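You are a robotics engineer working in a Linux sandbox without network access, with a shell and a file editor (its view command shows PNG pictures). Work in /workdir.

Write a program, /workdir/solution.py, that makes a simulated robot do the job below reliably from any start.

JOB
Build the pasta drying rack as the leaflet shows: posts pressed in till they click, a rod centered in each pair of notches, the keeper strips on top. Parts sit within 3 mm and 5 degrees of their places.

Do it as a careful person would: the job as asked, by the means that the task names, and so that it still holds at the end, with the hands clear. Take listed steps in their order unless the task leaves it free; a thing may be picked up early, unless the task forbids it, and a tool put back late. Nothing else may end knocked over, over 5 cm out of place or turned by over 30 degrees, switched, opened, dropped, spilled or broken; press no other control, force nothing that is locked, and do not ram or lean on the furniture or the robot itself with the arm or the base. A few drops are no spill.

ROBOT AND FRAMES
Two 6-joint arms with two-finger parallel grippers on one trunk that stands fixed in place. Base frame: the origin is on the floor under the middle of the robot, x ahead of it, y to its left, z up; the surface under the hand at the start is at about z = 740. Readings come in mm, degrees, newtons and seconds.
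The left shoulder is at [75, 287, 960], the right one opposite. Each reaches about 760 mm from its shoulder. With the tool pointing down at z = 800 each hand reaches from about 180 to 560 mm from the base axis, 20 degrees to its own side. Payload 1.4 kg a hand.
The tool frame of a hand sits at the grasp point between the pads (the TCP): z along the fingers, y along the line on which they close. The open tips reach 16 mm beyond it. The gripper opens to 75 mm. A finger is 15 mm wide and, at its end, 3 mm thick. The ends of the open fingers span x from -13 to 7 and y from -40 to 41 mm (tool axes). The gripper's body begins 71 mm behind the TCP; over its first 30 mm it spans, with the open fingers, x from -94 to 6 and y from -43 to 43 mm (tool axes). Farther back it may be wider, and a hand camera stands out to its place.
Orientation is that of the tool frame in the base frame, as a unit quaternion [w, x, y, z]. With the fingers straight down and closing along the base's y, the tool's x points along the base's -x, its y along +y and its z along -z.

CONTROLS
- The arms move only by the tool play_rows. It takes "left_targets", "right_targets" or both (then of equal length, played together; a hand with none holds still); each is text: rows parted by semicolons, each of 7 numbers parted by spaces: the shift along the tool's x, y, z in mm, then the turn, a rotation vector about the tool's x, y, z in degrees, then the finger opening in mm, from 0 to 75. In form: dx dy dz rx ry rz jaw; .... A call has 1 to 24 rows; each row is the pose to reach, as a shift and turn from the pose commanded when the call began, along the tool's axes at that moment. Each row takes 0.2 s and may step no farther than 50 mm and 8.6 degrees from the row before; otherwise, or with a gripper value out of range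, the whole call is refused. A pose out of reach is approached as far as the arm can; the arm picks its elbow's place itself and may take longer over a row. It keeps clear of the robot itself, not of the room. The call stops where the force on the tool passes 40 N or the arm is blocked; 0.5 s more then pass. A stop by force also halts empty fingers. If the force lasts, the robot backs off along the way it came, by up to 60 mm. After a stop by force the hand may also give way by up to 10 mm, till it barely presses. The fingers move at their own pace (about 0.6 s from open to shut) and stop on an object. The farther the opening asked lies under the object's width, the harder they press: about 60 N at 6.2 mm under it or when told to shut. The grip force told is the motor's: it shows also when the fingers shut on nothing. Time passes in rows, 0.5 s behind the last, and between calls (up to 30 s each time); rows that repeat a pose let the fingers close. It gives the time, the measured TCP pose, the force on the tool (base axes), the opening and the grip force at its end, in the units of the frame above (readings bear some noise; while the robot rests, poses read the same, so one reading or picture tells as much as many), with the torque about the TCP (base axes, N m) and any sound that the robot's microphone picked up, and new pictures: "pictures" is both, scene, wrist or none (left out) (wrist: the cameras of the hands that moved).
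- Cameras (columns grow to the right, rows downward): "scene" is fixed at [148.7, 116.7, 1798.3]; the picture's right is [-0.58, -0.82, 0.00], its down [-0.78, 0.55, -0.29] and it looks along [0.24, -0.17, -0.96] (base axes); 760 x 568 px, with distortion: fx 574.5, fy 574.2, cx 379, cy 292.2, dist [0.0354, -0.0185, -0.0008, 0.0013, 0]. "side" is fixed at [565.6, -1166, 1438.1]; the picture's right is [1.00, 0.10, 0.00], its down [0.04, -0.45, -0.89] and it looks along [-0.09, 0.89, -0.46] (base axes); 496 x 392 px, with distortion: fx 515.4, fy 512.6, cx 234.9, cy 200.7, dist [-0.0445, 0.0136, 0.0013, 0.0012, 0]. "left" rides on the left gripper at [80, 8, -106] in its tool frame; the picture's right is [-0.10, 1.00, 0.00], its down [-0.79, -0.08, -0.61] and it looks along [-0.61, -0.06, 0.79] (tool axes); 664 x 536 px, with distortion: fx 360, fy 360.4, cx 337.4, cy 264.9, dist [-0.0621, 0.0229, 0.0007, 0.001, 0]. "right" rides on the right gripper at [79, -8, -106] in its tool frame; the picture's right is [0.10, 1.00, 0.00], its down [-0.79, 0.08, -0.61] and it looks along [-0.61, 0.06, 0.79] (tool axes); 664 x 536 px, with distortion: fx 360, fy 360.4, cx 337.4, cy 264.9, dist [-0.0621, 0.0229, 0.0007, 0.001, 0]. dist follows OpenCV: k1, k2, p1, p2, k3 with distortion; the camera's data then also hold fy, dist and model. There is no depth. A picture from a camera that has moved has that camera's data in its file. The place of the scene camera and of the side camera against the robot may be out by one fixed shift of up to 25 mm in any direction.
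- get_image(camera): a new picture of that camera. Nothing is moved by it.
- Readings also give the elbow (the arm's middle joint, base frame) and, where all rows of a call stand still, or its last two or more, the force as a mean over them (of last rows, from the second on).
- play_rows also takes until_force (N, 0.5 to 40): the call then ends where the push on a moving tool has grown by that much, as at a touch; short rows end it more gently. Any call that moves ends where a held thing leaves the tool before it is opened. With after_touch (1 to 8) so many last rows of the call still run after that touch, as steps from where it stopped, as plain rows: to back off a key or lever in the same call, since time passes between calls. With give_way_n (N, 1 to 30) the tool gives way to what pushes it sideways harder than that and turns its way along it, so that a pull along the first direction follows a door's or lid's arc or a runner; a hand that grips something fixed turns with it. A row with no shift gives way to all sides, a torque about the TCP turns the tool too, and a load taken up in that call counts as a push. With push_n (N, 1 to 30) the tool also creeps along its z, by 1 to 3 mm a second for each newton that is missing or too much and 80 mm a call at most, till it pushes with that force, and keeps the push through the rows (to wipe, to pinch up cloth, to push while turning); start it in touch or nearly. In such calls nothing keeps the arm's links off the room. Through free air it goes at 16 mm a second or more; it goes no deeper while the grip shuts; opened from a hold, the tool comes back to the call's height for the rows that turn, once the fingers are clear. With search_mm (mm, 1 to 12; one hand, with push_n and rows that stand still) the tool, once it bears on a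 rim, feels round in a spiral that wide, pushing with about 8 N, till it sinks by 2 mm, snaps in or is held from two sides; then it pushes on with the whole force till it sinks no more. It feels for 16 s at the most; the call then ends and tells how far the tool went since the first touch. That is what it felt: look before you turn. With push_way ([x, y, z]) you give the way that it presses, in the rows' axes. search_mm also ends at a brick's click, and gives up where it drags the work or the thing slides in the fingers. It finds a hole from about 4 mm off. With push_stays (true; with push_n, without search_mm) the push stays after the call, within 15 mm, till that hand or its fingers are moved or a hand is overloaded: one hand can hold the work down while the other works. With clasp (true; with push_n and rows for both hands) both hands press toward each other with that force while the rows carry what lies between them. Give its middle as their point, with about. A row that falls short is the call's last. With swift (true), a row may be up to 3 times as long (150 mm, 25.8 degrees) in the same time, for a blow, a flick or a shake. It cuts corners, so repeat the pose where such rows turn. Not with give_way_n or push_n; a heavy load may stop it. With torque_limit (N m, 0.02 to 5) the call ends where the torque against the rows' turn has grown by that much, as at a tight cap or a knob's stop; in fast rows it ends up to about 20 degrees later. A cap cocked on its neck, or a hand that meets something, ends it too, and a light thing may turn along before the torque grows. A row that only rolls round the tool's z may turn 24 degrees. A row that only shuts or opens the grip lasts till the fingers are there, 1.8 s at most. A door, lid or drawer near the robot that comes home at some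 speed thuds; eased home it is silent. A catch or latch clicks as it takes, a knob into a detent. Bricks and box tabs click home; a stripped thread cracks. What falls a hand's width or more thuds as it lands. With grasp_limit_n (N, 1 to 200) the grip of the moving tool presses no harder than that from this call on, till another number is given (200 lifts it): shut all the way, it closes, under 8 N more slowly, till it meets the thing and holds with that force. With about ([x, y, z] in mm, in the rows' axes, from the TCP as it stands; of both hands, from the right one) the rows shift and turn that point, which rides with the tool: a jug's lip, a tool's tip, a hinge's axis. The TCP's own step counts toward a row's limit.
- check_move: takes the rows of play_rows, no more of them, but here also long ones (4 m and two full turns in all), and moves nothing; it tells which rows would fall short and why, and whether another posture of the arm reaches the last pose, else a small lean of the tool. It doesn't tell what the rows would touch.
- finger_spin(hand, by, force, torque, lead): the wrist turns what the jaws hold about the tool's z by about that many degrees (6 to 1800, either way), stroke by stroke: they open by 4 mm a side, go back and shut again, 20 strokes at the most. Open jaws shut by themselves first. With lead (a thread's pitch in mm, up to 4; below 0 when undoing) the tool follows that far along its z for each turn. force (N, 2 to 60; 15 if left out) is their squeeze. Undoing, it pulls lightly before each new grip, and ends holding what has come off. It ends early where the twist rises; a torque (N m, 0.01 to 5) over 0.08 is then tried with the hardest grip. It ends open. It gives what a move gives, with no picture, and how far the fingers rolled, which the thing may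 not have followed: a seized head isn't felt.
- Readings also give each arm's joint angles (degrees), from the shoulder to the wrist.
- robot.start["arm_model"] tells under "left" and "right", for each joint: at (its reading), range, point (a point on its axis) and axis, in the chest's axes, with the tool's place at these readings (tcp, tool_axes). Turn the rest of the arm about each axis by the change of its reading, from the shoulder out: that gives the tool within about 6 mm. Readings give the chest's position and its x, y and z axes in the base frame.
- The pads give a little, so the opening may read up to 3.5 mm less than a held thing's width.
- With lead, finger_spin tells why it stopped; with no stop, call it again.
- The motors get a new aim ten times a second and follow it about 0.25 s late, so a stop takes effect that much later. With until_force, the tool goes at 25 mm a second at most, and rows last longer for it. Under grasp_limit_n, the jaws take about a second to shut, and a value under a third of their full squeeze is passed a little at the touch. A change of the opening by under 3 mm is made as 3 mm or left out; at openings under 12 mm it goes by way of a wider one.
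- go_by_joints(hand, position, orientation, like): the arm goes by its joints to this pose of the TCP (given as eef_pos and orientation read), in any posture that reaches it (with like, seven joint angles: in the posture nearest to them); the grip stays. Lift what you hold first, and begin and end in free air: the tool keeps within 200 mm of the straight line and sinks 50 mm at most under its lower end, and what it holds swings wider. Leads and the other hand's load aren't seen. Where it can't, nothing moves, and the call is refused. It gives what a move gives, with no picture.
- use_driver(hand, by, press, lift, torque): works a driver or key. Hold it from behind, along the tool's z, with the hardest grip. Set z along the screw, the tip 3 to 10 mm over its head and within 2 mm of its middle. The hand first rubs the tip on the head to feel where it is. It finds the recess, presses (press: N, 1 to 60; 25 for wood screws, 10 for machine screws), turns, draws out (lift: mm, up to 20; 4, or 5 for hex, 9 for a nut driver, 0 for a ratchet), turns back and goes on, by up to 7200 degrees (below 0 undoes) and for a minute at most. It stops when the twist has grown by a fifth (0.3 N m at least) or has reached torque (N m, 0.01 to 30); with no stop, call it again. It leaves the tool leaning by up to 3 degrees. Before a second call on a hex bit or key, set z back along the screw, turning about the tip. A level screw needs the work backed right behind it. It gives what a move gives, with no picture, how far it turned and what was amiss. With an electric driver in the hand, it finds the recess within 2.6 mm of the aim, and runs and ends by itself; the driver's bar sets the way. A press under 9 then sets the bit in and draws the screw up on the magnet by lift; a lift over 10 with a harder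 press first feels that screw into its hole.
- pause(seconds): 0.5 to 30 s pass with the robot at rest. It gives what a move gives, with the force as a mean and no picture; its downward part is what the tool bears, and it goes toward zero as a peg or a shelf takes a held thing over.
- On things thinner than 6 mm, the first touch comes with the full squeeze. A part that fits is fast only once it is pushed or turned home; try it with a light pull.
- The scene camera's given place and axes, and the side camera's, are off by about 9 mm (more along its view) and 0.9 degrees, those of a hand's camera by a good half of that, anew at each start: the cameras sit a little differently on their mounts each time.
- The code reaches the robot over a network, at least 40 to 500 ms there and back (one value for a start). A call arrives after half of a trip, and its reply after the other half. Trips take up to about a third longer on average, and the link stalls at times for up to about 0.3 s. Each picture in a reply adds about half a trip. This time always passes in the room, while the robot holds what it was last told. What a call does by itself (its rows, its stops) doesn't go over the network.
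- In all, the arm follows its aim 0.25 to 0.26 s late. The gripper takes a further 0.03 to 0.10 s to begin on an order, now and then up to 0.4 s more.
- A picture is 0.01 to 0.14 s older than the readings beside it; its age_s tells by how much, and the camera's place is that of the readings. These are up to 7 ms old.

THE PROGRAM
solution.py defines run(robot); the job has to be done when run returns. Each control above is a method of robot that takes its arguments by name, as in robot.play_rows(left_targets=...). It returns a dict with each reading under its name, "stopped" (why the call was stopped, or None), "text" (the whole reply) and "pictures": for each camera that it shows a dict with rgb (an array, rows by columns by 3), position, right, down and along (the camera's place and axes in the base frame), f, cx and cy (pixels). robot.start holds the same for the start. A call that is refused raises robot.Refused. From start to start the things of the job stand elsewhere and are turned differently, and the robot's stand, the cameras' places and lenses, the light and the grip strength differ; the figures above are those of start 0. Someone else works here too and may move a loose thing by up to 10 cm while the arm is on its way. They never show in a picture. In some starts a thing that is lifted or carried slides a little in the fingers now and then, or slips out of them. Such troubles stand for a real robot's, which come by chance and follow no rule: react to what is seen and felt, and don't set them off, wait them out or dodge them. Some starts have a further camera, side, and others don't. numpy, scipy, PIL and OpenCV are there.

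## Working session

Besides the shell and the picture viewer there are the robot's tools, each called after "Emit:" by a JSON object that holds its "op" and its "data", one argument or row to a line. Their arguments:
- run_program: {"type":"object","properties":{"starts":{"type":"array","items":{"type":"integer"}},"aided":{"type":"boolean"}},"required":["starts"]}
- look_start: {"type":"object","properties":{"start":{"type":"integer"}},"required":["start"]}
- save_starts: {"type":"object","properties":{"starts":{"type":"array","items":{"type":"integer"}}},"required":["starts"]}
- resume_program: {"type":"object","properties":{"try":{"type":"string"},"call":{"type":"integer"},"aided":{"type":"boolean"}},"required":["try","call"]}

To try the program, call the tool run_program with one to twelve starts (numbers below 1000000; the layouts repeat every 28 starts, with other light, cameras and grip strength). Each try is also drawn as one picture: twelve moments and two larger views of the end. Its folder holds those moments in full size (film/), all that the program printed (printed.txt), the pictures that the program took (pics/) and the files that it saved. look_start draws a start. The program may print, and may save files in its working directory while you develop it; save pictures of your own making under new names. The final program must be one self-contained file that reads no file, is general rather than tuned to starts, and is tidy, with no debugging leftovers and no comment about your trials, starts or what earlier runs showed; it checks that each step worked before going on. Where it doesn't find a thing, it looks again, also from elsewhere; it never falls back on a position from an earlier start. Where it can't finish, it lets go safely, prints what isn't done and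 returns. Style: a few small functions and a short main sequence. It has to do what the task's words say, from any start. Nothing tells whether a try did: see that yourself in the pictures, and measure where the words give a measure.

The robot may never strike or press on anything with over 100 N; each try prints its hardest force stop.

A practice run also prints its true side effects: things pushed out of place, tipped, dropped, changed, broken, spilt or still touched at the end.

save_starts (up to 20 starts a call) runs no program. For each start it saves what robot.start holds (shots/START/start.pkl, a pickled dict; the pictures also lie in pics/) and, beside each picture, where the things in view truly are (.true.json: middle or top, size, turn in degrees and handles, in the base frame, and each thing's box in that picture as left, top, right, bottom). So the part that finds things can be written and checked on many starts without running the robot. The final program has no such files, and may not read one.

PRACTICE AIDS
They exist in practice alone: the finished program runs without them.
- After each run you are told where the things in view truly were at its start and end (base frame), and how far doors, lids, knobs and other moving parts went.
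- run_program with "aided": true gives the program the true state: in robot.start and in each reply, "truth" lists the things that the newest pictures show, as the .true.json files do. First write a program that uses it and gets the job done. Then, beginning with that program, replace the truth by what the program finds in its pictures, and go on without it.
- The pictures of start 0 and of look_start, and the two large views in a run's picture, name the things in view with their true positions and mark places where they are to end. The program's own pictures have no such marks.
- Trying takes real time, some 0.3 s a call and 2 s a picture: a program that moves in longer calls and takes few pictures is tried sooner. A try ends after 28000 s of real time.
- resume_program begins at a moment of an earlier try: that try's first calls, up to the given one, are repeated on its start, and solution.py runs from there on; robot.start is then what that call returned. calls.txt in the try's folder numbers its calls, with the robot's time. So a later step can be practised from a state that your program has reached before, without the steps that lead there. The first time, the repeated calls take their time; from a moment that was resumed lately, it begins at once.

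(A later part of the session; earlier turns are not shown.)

```bash
cd /workdir; cat src/h_skills.py src/i_building.py src/z_main.py
```

```text
# ---------------------------------------------------------------- looking

def viewpoints(arm, target, distances):
    """Random postures in which the hand's camera has the target in the middle above the fingers."""
    n = 4000
    heading, down, roll = RANDOM.uniform((-180, 15, -180), (180, 90, 180), (n, 3)).T
    tools = np.tile(np.eye(4), (n, 1, 1))
    sight = Rotation.from_euler('ZYZ', np.c_[heading, 90 + down, roll], degrees=True)
    tools[:, :3, :3] = (sight * Rotation.from_euler('y', 16, degrees=True)).as_matrix()
    eyes = target - sight.apply(Z) * RANDOM.uniform(*distances, (n, 1))
    tools[:, :3, 3] = eyes - tools[:, :3, :3] @ arm.camera.local[:3, 3]
    postures = arm.posture(tools)
    return postures[leeway(postures) > 10]


def watch(world, arm, points, others=(), distances=(180, 450), anew=0):
    """Bring the arm to where its camera sees the points, well clear of these postures of the other arm.

    With anew, the posture differs by at least that much from the present one.
    """
    other, solids, parts = world.other(arm), world.solids(), [part for part in world.parts if part.known]
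    busy = other.all_balls(others) if len(others) else other.all_balls()
    postures = np.r_[[arm.joints], viewpoints(arm, points.mean(0), distances)]
    cameras = arm.shoulder.local @ link_poses(postures)[6] @ arm.camera.local
    local = apply(inv(cameras), points)
    right, down = np.moveaxis(local[..., :2] / np.maximum(local[..., 2:], 1), -1, 0)
    framed = (np.abs(right) < .82) & (down > -.68) & (down < np.maximum(-.17, np.abs(right) - .55))
    way = norm((postures - arm.joints) * STRIDE, axis=1)
    costs = norm(local, axis=2).mean(1) / 100 + way / 150 + .7 * (way > 0) + strain(postures) / 3 + 20 * (way < anew)
    best, least = None, np.inf
    for k in np.argsort(costs + 12 * (1 - framed.mean(1)))[:300]:
        if costs[k] + 12 * (1 - framed[k].mean()) < least and world.clearance(arm, postures[k], solids, 75, partner=busy)[0] > 30:
            seen = framed[k] & in_sight(points, cameras[k, :3, 3], busy, parts)
            if costs[k] + 12 * (1 - seen.mean()) < least:
                best, least = k, costs[k] + 12 * (1 - seen.mean())
    print('  watch', arm.name, best, round(least, 1))  # DEV
    if best != 0:
        goal = arm.rest if best is None else postures[best]
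        if world.clearance(arm, goal)[0] < 10:
            world.travel(other, other.rest)
        arm.opening = 75
        world.travel(arm, goal)


def confirm(world, part, cameras, doubt, about=np.zeros(3)):
    """Whether pictures show the part where it is thought to be, if need be after allowing for this doubt."""
    views = [world.view(name) for name in cameras]
    parts = [known for known in world.parts if known.known]
    for _ in range(2):
        counts = [view.fit(parts)[parts.index(part)] for view in views]
        due, seen = sum(counts)
        print('  confirm', part.kind, cameras, np.round(counts).astype(int).tolist())  # DEV
        if seen >= .6 * due:
            return True
        part.blur(doubt, about)
    return False


def rest(world):
    for arm in sorted(world.arms.values(), key=lambda arm: -arm.pose()[2, 3]):
        if np.abs(arm.joints - arm.rest).max() > 5:
            world.travel(arm, arm.rest)


def scan(world, camera):
    """Look for all that is missing in one picture."""
    view = world.view(camera)
    if any(part.known for part in world.parts):
        view.fit([part for part in world.parts if part.known])
    for kind in ('base', 'holder', 'post', 'rail', 'strip', 'rod'):
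        all(part.known or find(view, part) for part in world.of_kind(kind))
    return view


def search(world, near):
    """Look for all that is missing, from above and then from close by, beginning near this place."""
    rest(world)
    scan(world, 'scene')
    spots = itertools.product(*[np.linspace(low + 70, high - 150, n) for low, high, n in zip(*world.table, (3, 6))])
    for spot in sorted(spots, key=lambda spot: norm(spot - near[:2]))[:12]:
        if all(part.known for part in world.parts):
            break
        arm = world.arms['left' if spot[1] > 0 else 'right']
        watch(world, arm, np.r_[spot, TABLE + 30] + 130 * np.array([Y, -Y, X / 3, -X / 3]), distances=(300, 450), anew=20)
        scan(world, arm.name)


def survey(world):
    """Move the arms aside, find everything, and learn the arms' errors from views of it."""
    world.fixtures['unseen'] = np.eye(4), (170, -1500, 0), (1500, 1500, TABLE + 265)
    for arm in world.arms.values():
        world.anchor(arm)
        world.follow({arm: [arm.joints - [0, 12, 0, 0, 0, 0]]})
    rest(world)
    overview = scan(world, 'scene')
    find_fixtures(overview)
    if all(part.known for part in [world.base, *world.of_kind('post')]):
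        del world.fixtures['unseen']
    middle = world.base.pose()[:3, 3] if world.base.known else np.r_[world.table.mean(0), TABLE]
    for arm in world.arms.values():
        for x, y in ((-60, 60), (-60, 130), (-150, 0), (0, 280), (-60, 200)):
            watch(world, arm, middle[None] + (x, y * arm.side, 35), distances=(230, 380), anew=70)
            world.look(arm.name) if all(part.known for part in world.parts) else scan(world, arm.name)
        world.travel(arm, arm.rest)
    find_fixtures(overview)
    if not all(part.known for part in world.parts):
        search(world, middle - 300 * X)
    world.fixtures.pop('unseen', None)
    if cradle(world)[0]:
        world.fixtures['cradle'] = cradle(world)[1], (-88, -165, -CRADLE), (88, 165, -13)
    if world.base.pose()[1, 0] < 0:
        world.base.put(world.base.pose() @ turned(0, 0, 180), [1, 1, .2, .1, .1, .3])


# ---------------------------------------------------------------- picking and placing

RAIL_LEVEL = DECK + BARREL
SEATS = {'post': [shifted(x, y, DECK) @ UP for y in (GAUGE, -GAUGE) for x in (SPAN, -SPAN)],
         'rail': [shifted(0, y, RAIL_LEVEL + 11) for y in (-GAUGE, GAUGE)],
         'rod': [pose((PITCH * k, 0, RAIL_LEVEL + 16), 90 * Z) for k in range(-4, 5)],
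         'strip': [shifted(0, y, RAIL_LEVEL + 28) for y in (-GAUGE, GAUGE)]}
ENTRY = {'post': TENON, 'rail': PIN, 'rod': 12, 'strip': PIN - 22}      # how far above its seat a part begins to go in
SIGHTS = {'post': [(2, 0, 0), (30, 0, 0), (90, 0, 0)], 'rail': [(-SPAN, 0, 40), (SPAN, 0, 40), (0, 0, 40)],
          'rod': [(-110, 0, 8), (110, 0, 8)], 'strip': [(-SPAN, 0, 22), (SPAN, 0, 22), (0, 0, 22)]}
SLIDE = np.array([6, .3, 4, .3, 3, .3])                                 # how a part may move between the pads


def holding(arm, part):
    return -4.5 < arm.width - WIDTH[part.kind] < 2


def tool_for(arm, goal):
    """The pose of the tool that brings what it holds to the goal."""
    return goal @ inv(arm.held.local)


def grasp(world, plan):
    arm, part = plan.arm, plan.part

    def tool(back):
        return part.pose() @ plan.spin @ plan.hold @ shifted(0, 0, -back)

    arm.opening = WIDTH[part.kind] + PLAY[part.kind]
    world.travel(arm, arm.posture(tool(BACK_OFF)))
    if not confirm(world, part, (arm.name, 'scene'), [5, 5, 5, 2, 2, 2]):
        part.known = False
        raise Trouble(f'a {part.kind} is not where it was')
    for back in (28, 18, 0):
        world.aim(arm, tool(back))
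    if norm(offset(tool(0), arm.pose())[:3]) > 2:
        world.aim(arm, tool(0))
    print('  grasp miss', offset(tool(0), arm.pose()))  # DEV
    world.jaws(arm, 0)
    print('  shut', offset(tool(0), arm.pose()), arm.width)  # DEV
    if not holding(arm, part):
        part.known = bool(part.seat is not None)
        let_go(world, arm, part)
        raise Trouble(f'missed a {part.kind}')


def pick(world, plan):
    arm, part = plan.arm, plan.part
    grasp(world, plan)
    meant = arm.pose() @ inv(plan.hold)
    miss = offset(meant, part.pose() @ plan.spin)
    part.put(meant @ pose(miss[:3] * [1, 0, 1], miss[3:] * Y), [1, .3, .7, 0, 0, 0], arm)
    part.blur([0, 0, 0, .3, .5, .3], inv(part.local)[:3, 3])
    arm.held, part.seat = part, None
    world.glide(arm, shifted(0, 0, LIFT) @ arm.pose(), 70)


def let_go(world, arm, part):
    arm.held, arm.bias = None, np.zeros(6)
    world.jaws(arm, WIDTH[part.kind] + PLAY[part.kind])
    world.glide(arm, arm.pose() @ shifted(0, 0, -BACK_OFF), 70)


def inspect(world, arm, share=0):
    """See how the part lies in the hand."""
    part = arm.held
    grip = inv(part.local)[:3, 3]
    part.blur(np.maximum(share * SLIDE, [2, 0, 0, 0, 0, 0]), grip)
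    if not holding(arm, part):
        raise Trouble(f'a {part.kind} has slipped out')
    return confirm(world, part, (world.other(arm).name, arm.name, 'scene'), SLIDE, grip)


def insert(world, arm, goal):
    """Lower the part into its seat; the goal is given in the base's axes."""
    part, entry = arm.held, ENTRY[arm.held.kind]

    def above(height, aside=(0, 0)):
        return tool_for(arm, shifted(*aside, height) @ world.base.pose() @ goal)

    def miss():
        return (part.pose() - world.base.pose() @ goal)[:3, 3]

    world.travel(arm, arm.posture(above(entry + 25)))
    for attempt in range(10):
        inspect(world, arm, .3 * (attempt % 3 == 2))
        aside = RANDOM.normal(0, .2 * attempt, 2) * (part.kind != 'rod')
        for height in (15, 9, 4):
            world.aim(arm, above(entry + height, aside))
        print('  over', miss(), offset(world.base.pose() @ goal, part.pose())[3:], part.local[:3, 3])  # DEV
        world.glide(arm, above(-1.5, aside), 25)
        print('  down', miss(), offset(world.base.pose() @ goal, part.pose())[3:], arm.force)  # DEV
        if miss()[2] < 6 and (part.kind == 'post' or inspect(world, arm) and misfit(part, world.base.pose() @ goal) < 4):
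            return
        world.glide(arm, shifted(0, 0, entry + 20 - miss()[2]) @ arm.pose())
    raise Trouble(f'a {part.kind} does not go in')


def press(world, arm, goal):
    """Press the post in, harder and harder, till it clicks."""
    posture, force = arm.posture(tool_for(arm, world.base.pose() @ goal)), 0

    def push(*forces):
        world.follow({arm: [posture] * len(forces)}, {arm: (np.outer(forces, -Z), arm.held.local[:3, 3])})

    while force < 32 and not clicked(world):
        force += 6.5
        push(force - 3, force, force)
        print('  press', force, arm.force, clicked(world), (arm.held.pose() - world.base.pose() @ goal)[:3, 3])  # DEV
    push(force / 2, 0, 0)
    if not clicked(world):
        world.glide(arm, shifted(0, 0, LIFT) @ arm.pose())
        raise Trouble('a post does not click')


def clicked(world):
    return 'snap' in world.heard or 'click' in world.heard


def misfit(part, T):
    """How far the part's ends are from where they would be in this pose."""
    ends = np.outer([part.shape.solids[:, 0].min(), part.shape.solids[:, 3].max()], X)
    return norm(apply(part.pose(), ends) - apply(T, ends), axis=1).max()


def install(world, plan, seat, firmly=True):
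    """Carry the part to its seat, with the other hand looking on, and see that it sits."""
    arm, part, eye = plan.arm, plan.part, world.other(plan.arm)
    goal = inv(world.base.pose()) @ plan.goal
    watch(world, eye, apply(world.base.pose() @ seat, SIGHTS[part.kind]), plan.postures)
    if not arm.held:
        pick(world, plan)
    world.heard = ''
    insert(world, arm, goal)
    if part.kind == 'post' and firmly:
        press(world, arm, goal)
    rod = part.kind == 'rod'
    along = offset(world.base.pose() @ goal, part.pose())[0] * rod
    part.put(world.base.pose() @ goal @ shifted(along, 0, 0), [.4 + 2 * rod, .3, .3, .1, .2, .2], world.base)
    let_go(world, arm, part)
    part.known = confirm(world, part, (eye.name, arm.name, 'scene'), [5, 5, 5, 0, 3, 3])
    miss = offset(world.base.pose() @ goal, part.pose())
    print('  sits', miss)  # DEV
    if not part.known or norm(miss[:3]) > 1.8 or norm(miss[3:]) > 2:
        raise Trouble(f'a {part.kind} does not sit right')
    part.seat = seat if firmly else None


def lay_down(world, plan):
    arm, part = plan.arm, plan.part
    if world.clearance(arm, plan.postures, [], cargo=False).min() < 25:
        world.travel(world.other(arm), world.other(arm).rest)
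    if not arm.held:
        pick(world, plan)
    world.travel(arm, arm.posture(tool_for(arm, shifted(0, 0, 30) @ plan.goal)))
    inspect(world, arm)
    world.aim(arm, tool_for(arm, shifted(0, 0, 12) @ plan.goal))
    world.glide(arm, tool_for(arm, shifted(0, 0, -2) @ plan.goal), 30)
    miss = offset(plan.goal, part.pose())
    part.put(plan.goal @ pose(miss[:3] * [1, 1, 0], miss[3:] * Z), [1.5, 1.5, .5, .3, .2, .5])
    let_go(world, arm, part)
    part.known = confirm(world, part, (arm.name, 'scene'), [5, 5, 2, 1, 1, 3])


# ---------------------------------------------------------------- making room and building

def loose(world, *kinds):
    return [part for part in world.parts if part.kind in kinds and part.known and part.seat is None]


def empty_seats(world, kind):
    return [seat for seat in SEATS[kind] if not any(part.seat is seat for part in world.parts)]


def resting_places(world, part, reserved=()):
    """Poses where a part may lie for a while: on the free table, or for a rail across the rods."""
    balls, solids = part.shape.balls(), world.solids([part, 'table']) + BODY + list(reserved)
    n = 3000
    places = np.tile(np.eye(4), (n, 1, 1))
    places[:, :3, :3] = Rotation.from_euler('z', RANDOM.uniform(0, 180, (n, 1)), degrees=True).as_matrix()
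    places[:, :2, 3] = RANDOM.uniform(world.table[0], (600, world.table[1, 1]), (n, 2))
    places[:, 2, 3] = TABLE + part.shape.solids[:, 5].max()
    middles = apply(places, balls[:, :3])
    on_table = ((middles[..., :2] > world.table[0] + 25) & (middles[..., :2] < world.table[1] - 25)).all((1, 2))
    places = list(places[on_table][gaps(middles[on_table], solids).min(1) > 38][:25])
    rods, T = cradle(world)
    if part.kind == 'rail' and len(rods) == 9:
        across = [T @ pose((x, 0, 17), 90 * Z) for x in (-70, -35, 0, 35, 70)]
        others = world.solids([part, 'table', *rods, 'cradle'])
        places = [T for T in across if gaps(apply(T, balls[:, :3]), others).min() > 35] + places[:5]
    return places


def set_aside(world, part, onward, reserved=()):
    """Move a part to a place from which it can be taken on to one of the onward poses."""
    if part.kind == 'post':
        places = {k: world.base.pose() @ seat for k, seat in enumerate(empty_seats(world, 'post'))}
    else:
        places = dict(enumerate(resting_places(world, part, reserved)))
    hover = ENTRY['post'] + 25 if part.kind == 'post' else 30
    while places:
        plan = best_plan(world, [part], alike(part.kind, list(places.values())), hover)
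        if plan is None:
            break
        k = min(places, key=lambda k: norm(places[k][:3, 3] - plan.goal[:3, 3]))
        double = copy.copy(part)
        double.local, double.parent, part.known = places.pop(k), None, False
        fits = not len(onward) or best_plan(world, [double], onward, ENTRY[part.kind] + 25)
        part.known = True
        if fits:
            print('aside', part.kind, plan.arm.name, round(plan.cost, 1), plan.goal[:3, 3], round(fits.cost, 1) if len(onward) else '')  # DEV
            install(world, plan, empty_seats(world, 'post')[k], False) if part.kind == 'post' else lay_down(world, plan)
            return True
    return False


def fill(world, kind, seat):
    """Put a part into this seat; where no one grasp can do that, by way of a stop in between."""
    T = world.base.pose() @ seat
    goals, parts = alike(kind, T), loose(world, kind)
    first = [part for part in parts if any(arm.held is part for arm in world.arms.values())]
    first = first or [part for part in parts if part.parent is world.base or norm(part.pose()[:3, 3] - T[:3, 3]) < 60]
    parts = first[:1] or sorted(parts, key=lambda part: part.pose()[0, 3])[:4]
    plan = best_plan(world, parts, goals, ENTRY[kind] + 25)
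    if plan is None and any(set_aside(world, part, goals) for part in parts):
        plan = best_plan(world, loose(world, kind), goals, ENTRY[kind] + 25)
    if plan is None:
        raise Trouble(f'no way to bring a {kind} to its place')
    print('fill', kind, seat[:2, 3], plan.arm.name, round(plan.cost, 1), plan.hold[:3, 3], plan.hold[:3, 2], 't', world.robot.clock)  # DEV
    install(world, plan, seat)


def berth(world):
    """The place for the base that the hands reach well and that it can slide to, and the bars in the way."""
    now, bars_ = world.base.pose(), loose(world, 'rail', 'strip')
    corners = np.array([(180, 85, 15), (-180, 85, 15), (-180, -85, 15), (180, -85, 15)])
    outline = np.concatenate([np.linspace(a, b, 20) for a, b in zip(corners, np.roll(corners, 1, 0))])
    goals = np.array([now] + [shifted(x - now[0, 3], y, 0) @ now @ turned(0, 0, turn) for x, y, turn in
                              itertools.product(range(350, int(now[0, 3]), 15), range(-60, 61, 10), range(-15, 16, 5))])
    swept = np.array([apply(between(now, goal, 8), outline) for goal in goals])
    fixed = world.solids([world.base, *world.of_kind('post'), *bars_, 'table', 'leaflet']) + BODY
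    room = {bar: gaps(swept, [solid for solid in world.solids() if np.allclose(solid[0], bar.pose())]).min(2) for bar in bars_}
    costs = (np.maximum(0, apply(goals, [(0, -GAUGE, 0)])[:, 0, 0] - 425) / 5 + np.abs(goals[:, 0, 0]) * 8
             + np.abs(goals[:, 1, 3] - now[1, 3]) / 40 + 2 * (np.arange(len(goals)) > 0)
             + np.maximum(0, world.table[0, 0] + 10 - swept[:, -1, :, 0].min(1)) + 40 * np.exp(-gaps(swept, fixed).min((1, 2)) / 4))
    for bar, gap in room.items():
        if bar.kind == 'strip':
            costs += 8 * (gap.min(1) < 8) + 4 * np.exp(-gap[:, -1] / 25)
    k = costs.argmin()
    print('berth', now[:2, 3], goals[k, :2, 3], turn_of(now)[2], turn_of(goals[k])[2], costs[k], costs[0], world.table.ravel())  # DEV
    return (goals[k], [bar for bar in bars_ if room[bar][k].min() < (8 if bar.kind == 'strip' else 50)]) if k else (None, [])


def pull(world, goal):
    """Slide the base to the goal, with a hand low on each of its two posts."""
    back, plans = inv(world.base.pose()), []
    posts = sorted((post for post in world.of_kind('post') if post.seat is not None), key=lambda post: -post.pose()[1, 3])
    for arm, post in zip(world.arms.values(), posts):
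        tools, costs = holds(post, (50, 70, 90, 110))
        plans.append(plan_move(world, arm, post, (goal @ back @ post.pose())[None], 0, (spins('post')[:, None] @ tools).reshape(-1, 4, 4),
                               np.tile(costs, len(spins('post'))), np.eye(4)[None]))
    if not all(plans):
        raise Trouble('no way to take hold of the base')
    print('pull', [(round(p.cost, 1), p.hold[:3, 3].round(), p.hold[:3, 2].round(2)) for p in plans])  # DEV
    rest(world)
    for plan in plans:
        grasp(world, plan)
    way = between(world.base.pose(), goal, int(norm(offset(world.base.pose(), goal)[:3]) / 8) + 2) @ inv(world.base.pose())
    try:
        world.follow({arm: arm.posture(way @ arm.pose()) for arm in world.arms.values()})
    finally:
        world.follow({arm: [arm.joints] for arm in world.arms.values()})
        world.base.put(goal, [10, 10, .2, .1, .1, 3])
        for plan in plans:
            let_go(world, plan.arm, plan.part)
    world.base.known = confirm(world, world.base, ('scene', 'left', 'right'), [20, 20, 0, 0, 0, 5])
    print('pulled', offset(goal, world.base.pose()))  # DEV


def bring_base_near(world):
    """The top of the rack is within reach only if the base stands near."""
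    goal, in_the_way = berth(world)
    if goal is not None:
        reserved = [(T, (-180, -85, 0), (180, 85, 30), False) for T in between(world.base.pose(), goal, 3)]
        for bar in sorted(in_the_way, key=lambda bar: bar.kind):
            if not set_aside(world, bar, alike(bar.kind, goal @ SEATS[bar.kind]), reserved):
                raise Trouble(f'no place to set a {bar.kind} aside')
        pull(world, goal)


def recover(world):
    """After a step that failed: find out what the hands hold and where everything is."""
    near = world.base.pose()[:3, 3]
    for arm in world.arms.values():
        if arm.held and not holding(arm, arm.held):
            part, near, arm.held = arm.held, arm.pose()[:3, 3], None
            part.put(part.pose(), 0)
            part.known = False
    if not all(part.known for part in world.parts):
        search(world, near)


def persist(world, step, *arguments):
    for attempt in range(5):
        try:
            if attempt or not all(part.known for part in world.parts):
                recover(world)
            return step(world, *arguments)
        except Trouble as trouble:
            print('trouble:', trouble)
            last = trouble
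    raise last


def run(robot):
    world = World(robot)
    survey(world)
    for seat in SEATS['post'][:2]:
        persist(world, fill, 'post', seat)
    persist(world, bring_base_near)
    for kind in SEATS:
        for seat in empty_seats(world, kind):
            persist(world, fill, kind, seat)
    rest(world)
```

```bash
cd /workdir; cat src/d_views.py src/e_finding.py
```

```text
def warmth(colour):
    """Well above zero for wood, about zero for the robot and the paper, below it for the table."""
    return (colour[..., 0] - colour[..., 1:].mean(-1)) / (colour.mean(-1) + 12)


def edge_candidates(image, pixels, normals, sorts, reach):
    """Places along each normal that look like the expected edge, and how much so."""
    steps, along = np.arange(-reach - 4, reach + 4.01, .5), normals[:, ::-1] * [1, -1]
    profile = 0
    for k in (-1, 0, 1):
        at = ((pixels + k * along)[:, None] + steps[:, None] * normals[:, None]).astype(np.float32)
        profile = profile + cv2.remap(image, at, None, cv2.INTER_LINEAR, borderMode=cv2.BORDER_REPLICATE) / 3

    def beside(values, k):
        return values[:, 8 + k:len(steps) - 8 + k]

    change = norm(profile[:, 4:] + profile[:, 3:-1] - profile[:, 1:-3] - profile[:, :-4], axis=2) / 2
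    far_in, inward, step, outward, far_out = [beside(np.pad(change, ((0, 0), (2, 2))), k) for k in range(-2, 3)]
    peak = (step > inward) & (step >= np.max([far_in, outward, far_out], 0))
    warm, light = warmth(profile), profile.mean(2)
    warm_in, warm_out, light_in, light_out = beside(warm, -4), beside(warm, 4), beside(light, -4), beside(light, 4)
    contrast = 2 * step / (light_in + light_out + 30)
    on_wood = ramp(contrast, .06, .2) * ramp(warm_out, .04, .14)
    on_other = ramp(warm_in - warm_out, .08, .3) * ramp(warm_out, .3, .1) * ramp(contrast, .04, .12)
    hole = ramp((light_in - light_out) / (light_in + 5), .1, .35)
    like = peak * ramp(warm_in, .04, .14) * np.choose(sorts[:, None], [np.maximum(on_other, .5 * on_wood), .6 * on_wood, hole])
    where = steps[8:-8] + .25 * peak * (inward - outward) / np.minimum(inward - 2 * step + outward, -1e-3)
    best = np.argsort(-like, 1)[:, :max(3, reach // 3)]
    return np.take_along_axis(where, best, 1), np.take_along_axis(like, best, 1)


def nearest_edges(where, like, width):
    trust = like * np.exp(-where ** 2 / (2 * width ** 2))
    pick = np.arange(len(where)), trust.argmax(1)
    return where[pick], trust[pick]


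def best_guess(A, done, where, like, weight):
    """The best of many corrections, each drawn by taking a few of the edge candidates at their word.

    A tells how far the edges move for unknowns of unit doubt; done is the correction made so far.
    """
    U, size, V = np.linalg.svd(A, full_matrices=False)
    n = max(1, int((np.abs(U * size).max(0) > .4).sum()))
    B, prior = U[:, :n] * size[:n], -V[:n] @ done
    guesses = [np.zeros((1, n)), prior[None]]
    for _ in range(25):
        drawn, doubt = np.tile(prior, (12, 1)), np.eye(n)
        for _ in range(min(n + 4, 20)):
            spread = ((B @ doubt) * B).sum(1)
            appeal = like.max(1) * weight * np.minimum(spread, 25) * (spread > .5)
            if appeal.sum() <= 0:
                break
            k = RANDOM.choice(len(appeal), p=appeal / appeal.sum())
            miss = where[k] - (drawn @ B[k])[:, None]
            odds = np.log(like[k] + 1e-9) - miss ** 2 / (2 * spread[k] + 1) + RANDOM.gumbel(size=miss.shape)
            gain = doubt @ B[k] / (spread[k] + .3)
            drawn = drawn + np.outer(miss[np.arange(12), odds.argmax(1)] * (odds.max(1) > -5), gain)
            doubt = doubt - np.outer(gain, doubt @ B[k])
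        guesses.append(drawn)

    def merit(guess):
        return (nearest_edges(where - (B @ guess)[:, None], like, 1.2)[1] * weight).sum() - ((guess - prior) ** 2).sum()

    def polished(guess):
        for width in (2, 1.5, 1, 1):
            miss, trust = nearest_edges(where - (B @ guess)[:, None], like, width)
            weighted = B.T * trust * weight
            guess = np.linalg.solve(np.eye(n) + weighted @ B, prior + weighted @ (miss + B @ guess))
        return guess

    return V[:n].T @ max(map(polished, sorted(np.vstack(guesses), key=merit)[-8:]), key=merit)


def in_sight(points, eye, balls, parts):
    """Which points are not behind these balls or parts."""
    rays, middles = points - eye, balls[:, :3] - eye
    abreast = unit(rays) @ middles.T
    along = np.clip(abreast, 0, norm(rays, axis=1)[:, None])
    seen = ((middles ** 2).sum(1) - 2 * along * abreast + along ** 2 > (balls[:, 3] + 5) ** 2).all(1)
    for part in parts:
        back = inv(part.pose())
        seen[seen] = ~part.shape.hides(apply(back, points[seen]), apply(back, eye))
    return seen


class View:
    """One picture, taken with the robot standing as it does now."""

    def __init__(self, world, name, picture):
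        self.world, self.picture, self.camera = world, picture, world.cameras[name]
        self.image = picture['rgb'].astype(np.float32)
        self.open = np.pad(np.ones(np.subtract(self.image.shape[:2], 10), np.uint8), 5)
        if name in world.arms:
            self.mask_hand(world.arms[name])
        self.balls = np.concatenate([arm.all_balls() for arm in world.arms.values() if arm.name != name])

    def mask_hand(self, arm):
        doubt = np.sqrt(np.diag(self.world.estimate.covariance)[arm.camera.index[:3]].max())
        finger = FINGER_CORNERS + Y * arm.width / 2
        body = list(itertools.product((-94, 6), (-50, 50), (-71, -100)))
        for corners in (finger, finger * [1, -1, 1], body):
            hull = cv2.convexHull(project(self.picture, arm.camera.local, corners).astype(np.int32))
            cv2.polylines(cv2.fillPoly(self.open, [hull], 0), [hull], True, 0, int(8 + 12 * doubt))

    def shows(self, points, parts=()):
        """Which points are in the picture and not behind the robot or these parts."""
        camera = self.camera.pose()
        column, row = np.clip(project(self.picture, camera, points), 0, np.subtract(self.open.shape[::-1], 1)).astype(int).T
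        seen = self.open[row, column] > 0
        seen[seen] = in_sight(points[seen], camera[:3, 3], self.balls, parts)
        return seen

    def edges(self, parts):
        """The parts' visible edge points: pixel, outward normal, sort, owner, weight and slopes by the unknowns."""
        camera, found = self.camera.pose(), []
        for k, part in enumerate(parts):
            T = part.pose()
            at, tangent, out, sort = part.shape.seen_from(apply(inv(T), camera[:3, 3]))
            found.append((apply(T, at), tangent @ T[:3, :3].T, out @ T[:3, :3].T, sort, np.full(len(at), k)))
        found = [np.concatenate(column) for column in zip(*found)]
        seen = self.shows(found[0], [part for part in self.world.parts if part.known or part in parts])
        at, tangent, out, sort, owner = [column[seen] for column in found]
        pixels = project(self.picture, camera, at)
        G = np.stack([project(self.picture, camera, at + .1 * axis) - pixels for axis in (X, Y, Z)], 2) * 10
        along = np.einsum('nij,nj->ni', G, tangent)
        normals = unit(along)[:, ::-1] * [1, -1]
        normals *= np.where(np.einsum('ni,nij,nj->n', normals, G, out) < 0, -1, 1)[:, None]
        ways = np.einsum('ni,nij->nj', normals, G)
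        J = self.camera.slopes(at, -ways)
        for k, part in enumerate(parts):
            J[owner == k] += part.slopes(at[owner == k], ways[owner == k])
        return pixels, normals, sort, owner, np.minimum(1, norm(along, axis=1) * .75), J

    def fit(self, parts, least=.45, farthest=70):
        """Correct the estimate by this picture, unless too few edges are found.

        Returns for each part how many of its edge points should show, and how many do.
        """
        estimate = self.world.estimate
        S = np.linalg.cholesky(estimate.covariance + 1e-9 * np.eye(len(estimate.covariance)))
        done = np.zeros(len(S))
        for turn in range(4):
            pixels, normals, sorts, owner, weight, J = self.edges(parts)
            if len(pixels) < 10:
                estimate.correct(-S @ done)
                return np.zeros((len(parts), 2))
            A = J @ S
            spread = np.percentile(norm(A, axis=1), 98)
            reach = int(np.clip(3 * spread, 4, min(farthest, (70, 25, 4, 4)[turn])))
            where, like = edge_candidates(self.image, pixels, normals, sorts, reach)
            change = best_guess(A, done, where, like, weight) if turn < 2 and spread > 1 else 0 * done
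            worth = weight / np.maximum(1, np.bincount(owner, weight) / 100)[owner]
            for width in (1.5, 1, .8):
                miss, trust = nearest_edges(where - (A @ change)[:, None], like, width)
                weighted = A.T * trust * worth
                H = np.eye(len(done)) + weighted @ A
                change = np.linalg.solve(H, weighted @ (miss + A @ change) - done)
            done += change
            estimate.correct(S @ change)
        hit = (trust > .12) & (np.abs(miss) < 1.3)
        due = weight * (sorts != CREASE)
        tally = np.stack([np.bincount(owner, w, len(parts)) for w in (due, due * hit)], 1)
        self.last = pixels, hit, done  # DEV
        if tally[:, 1].sum() < least * tally[:, 0].sum():
            estimate.correct(-S @ done)
            return tally * [1, 0]
        estimate.covariance = S @ np.linalg.solve(H, S.T)
        return tally


# ---------------------------------------------------------------- finding things

CELL, CELLS = 3, 520        # the chart: a picture redrawn as if seen from above
CHART = np.stack(np.meshgrid(*[(np.arange(CELLS) - CELLS // 2) * CELL + middle for middle in (500, 50)]), -1)
SIZE = {'base': (360, 170), 'holder': (270, 70), 'post': (BARREL, 22), 'rail': (360, 22), 'rod': (220, 12), 'strip': (360, 22)}


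def colours(view, points):
    pixels = project(view.picture, view.camera.pose(), points.reshape(-1, 3)).reshape(-1, points.shape[-2], 2)
    return cv2.remap(view.image * view.open[..., None], pixels.astype(np.float32), None, cv2.INTER_LINEAR)


def wood_chart(view, height):
    """Whether each cell at this height shows wood that is not accounted for (1), the table (-1), or neither."""
    points, eye = np.dstack([CHART, np.full((CELLS, CELLS), height)]), view.camera.pose()[:3, 3]
    warm = warmth(colours(view, points))
    wood = (ramp(warm, .03, .13) - ramp(-warm, .1, .25)).astype(np.float32)
    behind = eye + (points[wood > 0] - eye) * (eye[2] - TABLE) / (eye[2] - height)
    wood[wood > 0] *= view.shows(behind, [part for part in view.world.parts if part.known])
    return wood


def bars(view, length, width, height):
    """The poses at this height where the picture looks most like a wooden bar of this size."""
    wood, peaks = wood_chart(view, height), []

    def mean(image, size, *middles):
        blurred = cv2.blur(image, tuple(int(s / CELL / 2) * 2 + 1 for s in size))
        return sum(np.roll(blurred, (-round(v / CELL), -round(u / CELL)), (0, 1)) for u, v in middles)

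    for angle in range(0, 180, 2):
        turn = cv2.getRotationMatrix2D((CELLS // 2, CELLS // 2), angle, 1)
        image = cv2.warpAffine(wood, turn, (CELLS, CELLS))
        merit = (mean(image, (length - 6, width - 6), (0, 0))
                 - .3 * mean(image, (length - 20, 9), (0, width / 2 + 10), (0, -width / 2 - 10))
                 + .1 * mean(image, (15, width - 6), (length / 2 - 9, 0), (-length / 2 + 9, 0))
                 - .2 * mean(image, (15, width - 6), (length / 2 + 9, 0), (-length / 2 - 9, 0)))
        for row, column in np.argwhere((merit > 1.2) & (merit == cv2.dilate(merit, np.ones((9, 41))))):
            peaks.append((merit[row, column], *CHART[0, 0] + cv2.invertAffineTransform(turn) @ [column, row, 1] * CELL, angle))
    found = []
    for merit, x, y, angle in sorted(peaks, reverse=True):
        if all((np.abs(apply(inv(T), (x, y, height))[:2]) > (length / 2, width)).any() for T in found):
            found.append(pose((x, y, height), angle * Z))
            print('   peak', round(merit, 2), found[-1][:3, 3], angle, round(notched(view, found[-1]), 3))  # DEV
    return found[:4]


def notched(view, T):
    """How strongly the brightness along a bar waves with the notches' pitch."""
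    along = np.arange(-4.5 * PITCH, 4.5 * PITCH, 2)
    points = np.array([apply(T, np.c_[along, 0 * along + y, 0 * along]) for y in range(-12, 13, 4)])
    colour = colours(view, points)
    warm = warmth(colour) > .05
    light = np.log(colour.mean(2) + 5)
    wave = (light - cv2.blur(light, (PITCH // 2, 1))) * warm
    return np.abs(wave @ np.exp(2j * np.pi * along / PITCH)).mean() / max(warm.sum(1).max(), 1)


def guesses(view, part):
    """Poses that the part may have, with their doubts and parents, the likeliest first."""
    world = view.world
    if part.kind == 'post':
        sockets = [(world.holder, shifted(x, 0, HOLDER)) for x in (-105, -35, 35, 105)]
        for parent, socket in sockets:
            T = parent.pose() @ socket @ UP
            if parent.known and not any(p.known and norm(offset(T, p.pose())[:3]) < 20 for p in world.of_kind('post')):
                yield T, [.3, .5, .5, 0, .7, .7], parent
    rests = {'base': [(0, 20)], 'holder': [(0, 20)], 'post': [(11, 0)], 'rail': [(11, 4)], 'strip': [(6, 3)],
             'rod': [(CRADLE, 0), (6, 0)]}[part.kind]
    for middle, above in rests:
        for T in bars(view, *SIZE[part.kind], TABLE + middle + above):
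            if part.kind not in ('rail', 'strip') or (notched(view, T) > .04) == (part.kind == 'rail'):
                yield shifted(0, 0, -above) @ T, [40, 40, .3, .1, .1, 5], None


def find(view, part):
    for T, doubt, parent in guesses(view, part):
        part.put(T, doubt, parent)
        reach = 5 * view.picture['f'] / norm(T[:3, 3] - view.camera.pose()[:3, 3])
        due, seen = view.fit([part], .65, int(reach) + 3)[0]
        print('   fit', part.kind, round(due), round(seen / max(due, 1), 2))  # DEV
        if seen > 15:
            part.known = True
            break
    return part.known


def find_fixtures(view):
    """Note the table's edges, what lies beyond them, and the leaflet."""
    world, points = view.world, np.dstack([CHART, np.full((CELLS, CELLS), TABLE)])
    colour = colours(view, points)

    def largest(mask, grain):
        _, labels, stats, _ = cv2.connectedComponentsWithStats(cv2.morphologyEx(mask.astype(np.uint8), cv2.MORPH_OPEN, np.ones((grain, grain))))
        return (labels > 0) & (labels == 1 + np.argmax(np.r_[stats[1:, cv2.CC_STAT_AREA], 0]))

    table = (warmth(colour) < -.2) & cv2.dilate(largest(warmth(colour) < -.2, 3).astype(np.uint8), np.ones((61, 61))).astype(bool)
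    if table.sum() < 5000:
        raise Trouble('the table is not in sight')
    (front, right), (back, left) = world.table = np.percentile(CHART[table], (.1, 99.9), axis=0)
    world.fixtures.update(back=(np.eye(4), (back, -1500, 0), (1500, 1500, 2000)),
                          left=(np.eye(4), (front, left, 0), (1500, 1500, 2000)),
                          right=(np.eye(4), (front, -1500, 0), (1500, right, TABLE + 150)))
    paper = (np.abs(warmth(colour)) < .15) & (colour.mean(2) > 1.2 * np.median(colour[table].mean(1)))
    paper &= ((CHART > world.table[0] + (200, 50)) & (CHART < world.table[1] - (15, 50))).all(2)
    paper[paper] = view.shows(points[paper])
    paper = largest(cv2.morphologyEx(paper.astype(np.uint8), cv2.MORPH_CLOSE, np.ones((3, 3))), 2)
    if paper.sum() > 1500:
        hull = cv2.approxPolyDP(cv2.convexHull(CHART[paper].astype(np.float32)), 8, True)[:, 0]
        a, b = max(zip(hull, np.roll(hull, -1, 0)), key=lambda side: side[0][1] - side[1][1])
        foot = pose((*(a + b) / 2, TABLE), np.degrees(np.arctan2(b[0] - a[0], a[1] - b[1])) * Z)
        world.fixtures['leaflet'] = foot @ turned(0, 25, 0), (0, -norm(a - b) / 2 - 10, 0), (150, norm(a - b) / 2 + 10, 330)


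def cradle(world):
    """The rods that lie in their cradle, and its pose; x runs along the rods."""
    rods = [rod for rod in world.of_kind('rod') if rod.known and not rod.parent and abs(rod.pose()[2, 3] - TABLE - CRADLE) < 4]
    if not rods:
        return rods, None
    along = rods[0].pose()[:3, 0]
    return rods, pose(np.mean([rod.pose()[:3, 3] for rod in rods], 0), np.degrees(np.arctan2(along[1], along[0])) * Z)
```

```bash
cd /workdir; ls dev runs runs/011_start8; cat dev/mk.sh dev/wrap.py dev/replay.py dev/ed.py dev/dry.py; cat runs/011_start8/printed.txt | head -70
```

```text
dev:
aid.py
arm006.pkl
base.py
cal0.pkl
cal0.py
det.py
dry.py
e1.py
e2.py
e3.py
e4.py
e5.py
e6.py
ed.py
fake.py
ft.py
geo.py
keep.py
keep2.py
lay.py
lib.py
mk.sh
mont.py
mv.py
pl.py
replay.py
rp.py
t.py
t2.py
vis.py
wrap.py

runs:
003_start10
004_start1
005_start1
006_start1
007_start1
007_start8
008_start8
009_start8
010_start8
011_start8

runs/011_start8:
calls.txt
film
film.png
log.pkl
pics
printed.txt
solution.py
#!/bin/bash
# mk.sh exp.py : experiment build;  mk.sh : dev build of the full program;  mk.sh dry : only /tmp/dry_sol.py
cd /workdir/dev
cat ../src/[a-z]_*.py wrap.py > /tmp/dry_sol.py
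if [ "$1" = dry ]; then exit; elif [ -n "$1" ]; then cat ../src/[a-y]_*.py aid.py $1 wrap.py > ../solution.py; else cp /tmp/dry_sol.py ../solution.py; fi
python -m py_compile ../solution.py && wc -l ../solution.py


# ---- DEV wrapper
import pickle, time, traceback
np.set_printoptions(precision=2, suppress=True, linewidth=200)
LOG = []


class Spy:
    def __init__(self, robot):
        self.r, self.start, self.Refused, self.clock = robot, robot.start, robot.Refused, 0
        LOG.append(('start', {}, robot.start))

    def __getattr__(self, name):
        def call(**kw):
            try:
                r = getattr(self.r, name)(**kw)
            except self.Refused as e:
                LOG.append((name, kw, str(e)))
                raise
            k = dict(r)
            k['pictures'] = {n: dict(p, rgb=cv2.imencode('.png', p['rgb'])[1]) for n, p in r.get('pictures', {}).items()}
            LOG.append((name, kw, k))
            self.clock = r.get('clock', self.clock)
            return r
        return call


real_run = run


def run(robot):
    t = time.time()
    try:
        real_run(Spy(robot))
    finally:
        pickle.dump(LOG, open('log.pkl', 'wb'))
        print('calls', len(LOG), 'real', round(time.time() - t), 'cpu', round(time.process_time()))
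"""re-runs a try's own solution on its logged replies; hooks see every fit"""
import importlib.util,os,sys,glob,pickle,cv2,numpy as np
np.set_printoptions(precision=2,suppress=True,linewidth=200)
class End(BaseException): pass
class Replay:
    class Refused(Exception): pass
    def __init__(s,run,stop=None):
        s.dir=glob.glob(f'/workdir/runs/{run}*')[0]
        s.L=pickle.load(open(s.dir+'/log.pkl','rb'));s.start=s.L[0][2];s.i=0;s.stop=stop or len(s.L)
    def __getattr__(s,name):
        def call(**kw):
            s.i+=1
            if s.i>=min(s.stop,len(s.L)): raise End
            n,k,r=s.L[s.i]
            if n!=name: print('DIVERGED at',s.i,n,name);raise End
            if isinstance(r,str): raise s.Refused(r)
            r=dict(r);r['pictures']={c:dict(p,rgb=cv2.imdecode(p['rgb'],1)) for c,p in r['pictures'].items()}
            return r
        return call
def module(path):
    sp=importlib.util.spec_from_file_location('sol',path);m=importlib.util.module_from_spec(sp);sp.loader.exec_module(m);return m
def overlay(m,v,parts=None,scale=1,g=.75):
    w=v.world;parts=parts or [p for p in w.parts if p.known]
    im=cv2.resize((255*(v.image/255)**g).astype(np.uint8),None,fx=scale,fy=scale,interpolation=cv2.INTER_CUBIC)
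    px,n,sort,owner,wt,J=v.edges(parts)
    if len(px):
        where,like=m.edge_candidates(v.image,px,n,sort,4);miss,tr=m.nearest_edges(where,like,.8);hit=(tr>.12)&(abs(miss)<1.3)
        for p,h in zip(px,hit): cv2.circle(im,tuple(np.round(((p+.5)*scale-.5)*8).astype(int)),8 if scale>1 else 5,(0,255,0) if h else (255,0,0),-1,cv2.LINE_AA,3)
    return im
def go(run,stop=None,hook=None,path=None,quiet=True):
    r=Replay(run,stop);m=module(path or r.dir+'/solution.py');box={}
    init=m.World.__init__
    def init2(s,*a): box['w']=s;init(s,*a)
    m.World.__init__=init2
    fit=m.View.fit
    def fit2(s,*a,**k):
        t=fit(s,*a,**k)
        if hook: hook(m,s,r.i,t)
        return t
    m.View.fit=fit2
    if quiet: m.print=lambda *a,**k:None
    try: m.real_run(m.Spy(r))
    except End: pass
    except m.Trouble as e: print('Trouble',e)
    return m,box.get('w'),r
import re
def sub(f,a,b):
    f='/workdir/'+f;s=open(f).read();assert s.count(a)==1,(f,a,s.count(a));open(f,'w').write(s.replace(a,b))
def redef(f,name,new):
    """replace the def (or class) `name` in file f"""
    f='/workdir/'+f;L=open(f).read().split('\n')
    k=[i for i,l in enumerate(L) if re.match(r'\s*(def|class) %s[(:]'%name,l)];assert len(k)==1,(f,name,k);i=k[0]
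    ind=len(L[i])-len(L[i].lstrip());j=i+1
    while j<len(L) and (not L[j].strip() or len(L[j])-len(L[j].lstrip())>ind): j+=1
    while not L[j-1].strip(): j-=1
    L[i:j]=new.strip('\n').split('\n') if new.strip() else [];open(f,'w').write('\n'.join(L))
"""dry run of the whole plan on a kinematic robot with true poses; pictures only for the fixtures"""
from fake import *
import replay,sys,time,os,subprocess
def dry(n,verbose):
    m=replay.module('/tmp/dry_sol.py');f=Fake(n);T=f.start['truth'];log=[]
    def pr(*a,**k):
        s=' '.join(map(str,a));log.append(s)
        if verbose and not s.startswith('  ') or verbose>1: print(s,flush=True)
    m.print=pr;m.holding=lambda a,p:True;m.confirm=lambda *a,**k:True;m.clicked=lambda w:True
    m.Arm.yielding=lambda *a:np.zeros(6);m.World.look=lambda *a:None
    init=m.Arm.__init__
    def i2(s,*a): init(s,*a);s.friction=np.full(6,1e-3)
    m.Arm.__init__=i2
    def scan(w,c):
        v=m.View(w,'scene',f.start['pictures']['scene'])
        if not w.base.known:
            todo={k:w.of_kind(k) for k in('base','rail','strip','rod')};P=[]
            for t in T:
                k=t['name'].split()[-1];c=t['centre']
                if k=='post': P.append(np.array(c))
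                if k in todo:
                    p=todo[k].pop();p.known=True;p.put(pose((c[0],c[1],dict(base=740,rail=751,strip=746,rod=758)[k]),(0,0,t['yaw'])),0)
            P.sort(key=lambda c:c[0]);d=P[1]-P[0];c=P[0]+1.5*d
            w.holder.put(pose((c[0],c[1],740),(0,0,np.degrees(np.arctan2(d[1],d[0])))),0);w.holder.known=True
            for p,x in zip(w.of_kind('post'),(-105,-35,35,105)): p.put(w.holder.pose()@shifted(x,0,24)@UP,0,w.holder);p.known=True
            # line the scene camera up with the truth
            v.fit([p for p in w.parts if p.known],.2)
        return v
    m.scan=scan;t0=time.time();res='ok'
    try: m.real_run(m.Spy(f))
    except m.Trouble as e: res='FAIL '+str(e)
    costs=[l.split(']')[1].split()[:2] for l in log if l.startswith('fill')]
    print(n,res,'cpu %.0f sim %.0f'%(time.time()-t0,f.clock),' '.join(a[0]+c for a,c in costs),'|',sum(l.startswith('aside') for l in log),'aside',[l for l in log if l.startswith('trouble')][:3],flush=True)
if __name__=='__main__':
    v=sum(a=='-v' for a in sys.argv)
    for n in [int(a) for a in sys.argv[1:] if a!='-v']: dry(n,v)
   peak 2.18 [432.75  31.4  760.  ] 80 0.001
   fit base 145 0.92
   peak 1.68 [ 444.77 -373.66  760.  ] 160 0.008
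   fit holder 67 0.83
   fit post 53 0.93
   fit post 51 0.93
   fit post 49 0.93
   fit post 47 0.91
   peak 2.16 [ 403.65 -199.51  755.  ] 2 0.004
   peak 2.14 [ 384.38 -252.15  755.  ] 178 0.004
   peak 2.11 [275.35  36.15 755.  ] 92 0.097
   peak 2.07 [218.17  40.16 755.  ] 92 0.08
   peak 1.33 [266.74 289.31 755.  ] 94 0.049
   peak 1.22 [377.11 444.31 755.  ] 6 0.085
   fit rail 92 1.0
   peak 2.17 [ 403.65 -199.51  755.  ] 2 0.004
   peak 2.15 [ 384.38 -252.15  755.  ] 178 0.004
   peak 2.07 [218.17  40.16 755.  ] 92 0.076
   peak 1.21 [377.11 444.31 755.  ] 6 0.083
   fit rail 156 1.0
   peak 2.14 [ 403.75 -202.51  749.  ] 2 0.004
   peak 2.14 [ 384.28 -255.15  749.  ] 178 0.005
   peak 1.23 [380.09 444.63 749.  ] 6 0.071
   fit strip 99 0.96
   peak 2.14 [ 384.28 -255.15  749.  ] 178 0.005
   peak 1.23 [377.11 444.31 749.  ] 6 0.072
   fit strip 99 0.98
   peak 2.01 [507.28 382.58 758.  ] 96 0.009
   peak 1.98 [438.65 375.37 758.  ] 96 0.013
   peak 1.97 [402.85 371.61 758.  ] 96 0.018
   peak 1.97 [471.47 378.82 758.  ] 96 0.012
   peak 1.96 [298.43 360.63 758.  ] 96 0.012
   peak 1.95 [229.8  353.42 758.  ] 96 0.013
   peak 1.93 [265.61 357.18 758.  ] 96 0.016
   peak 1.85 [334.23 364.39 758.  ] 96 0.016
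   peak 1.76 [364.06 367.53 758.  ] 96 0.02
   fit rod 65 1.0
   peak 1.98 [438.65 375.37 758.  ] 96 0.014
   peak 1.97 [402.85 371.61 758.  ] 96 0.018
   peak 1.97 [471.47 378.82 758.  ] 96 0.011
   peak 1.96 [298.43 360.63 758.  ] 96 0.013
   peak 1.96 [229.49 356.4  758.  ] 96 0.014
   peak 1.92 [265.29 360.17 758.  ] 96 0.015
   peak 1.84 [334.23 364.39 758.  ] 96 0.016
   peak 1.76 [364.06 367.53 758.  ] 96 0.019
   fit rod 66 1.0
   peak 1.97 [402.85 371.61 758.  ] 96 0.018
   peak 1.97 [471.47 378.82 758.  ] 96 0.012
   peak 1.96 [298.43 360.63 758.  ] 96 0.012
   peak 1.96 [229.49 356.4  758.  ] 96 0.014
   peak 1.93 [265.29 360.17 758.  ] 96 0.016
   peak 1.84 [334.23 364.39 758.  ] 96 0.016
   peak 1.76 [364.06 367.53 758.  ] 96 0.02
   peak 1.31 [324.17 287.92 758.  ] 6 0.078
   peak 1.29 [311.47 437.42 758.  ] 6 0.1
   fit rod 66 1.0
   peak 1.97 [471.47 378.82 758.  ] 96 0.012
   peak 1.96 [298.43 360.63 758.  ] 96 0.013
   peak 1.96 [229.49 356.4  758.  ] 96 0.014
   peak 1.93 [265.29 360.17 758.  ] 96 0.016
   peak 1.84 [334.23 364.39 758.  ] 96 0.016
   peak 1.76 [364.06 367.53 758.  ] 96 0.02
   peak 1.3 [324.17 287.92 758.  ] 6 0.078
   peak 1.27 [311.47 437.42 758.  ] 6 0.101
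   fit rod 65 1.0
   peak 1.97 [229.49 356.4  758.  ] 96 0.014
   peak 1.96 [298.43 360.63 758.  ] 96 0.013
   peak 1.94 [265.29 360.17 758.  ] 96 0.016
   peak 1.84 [334.23 364.39 758.  ] 96 0.016
   peak 1.76 [364.06 367.53 758.  ] 96 0.02
```

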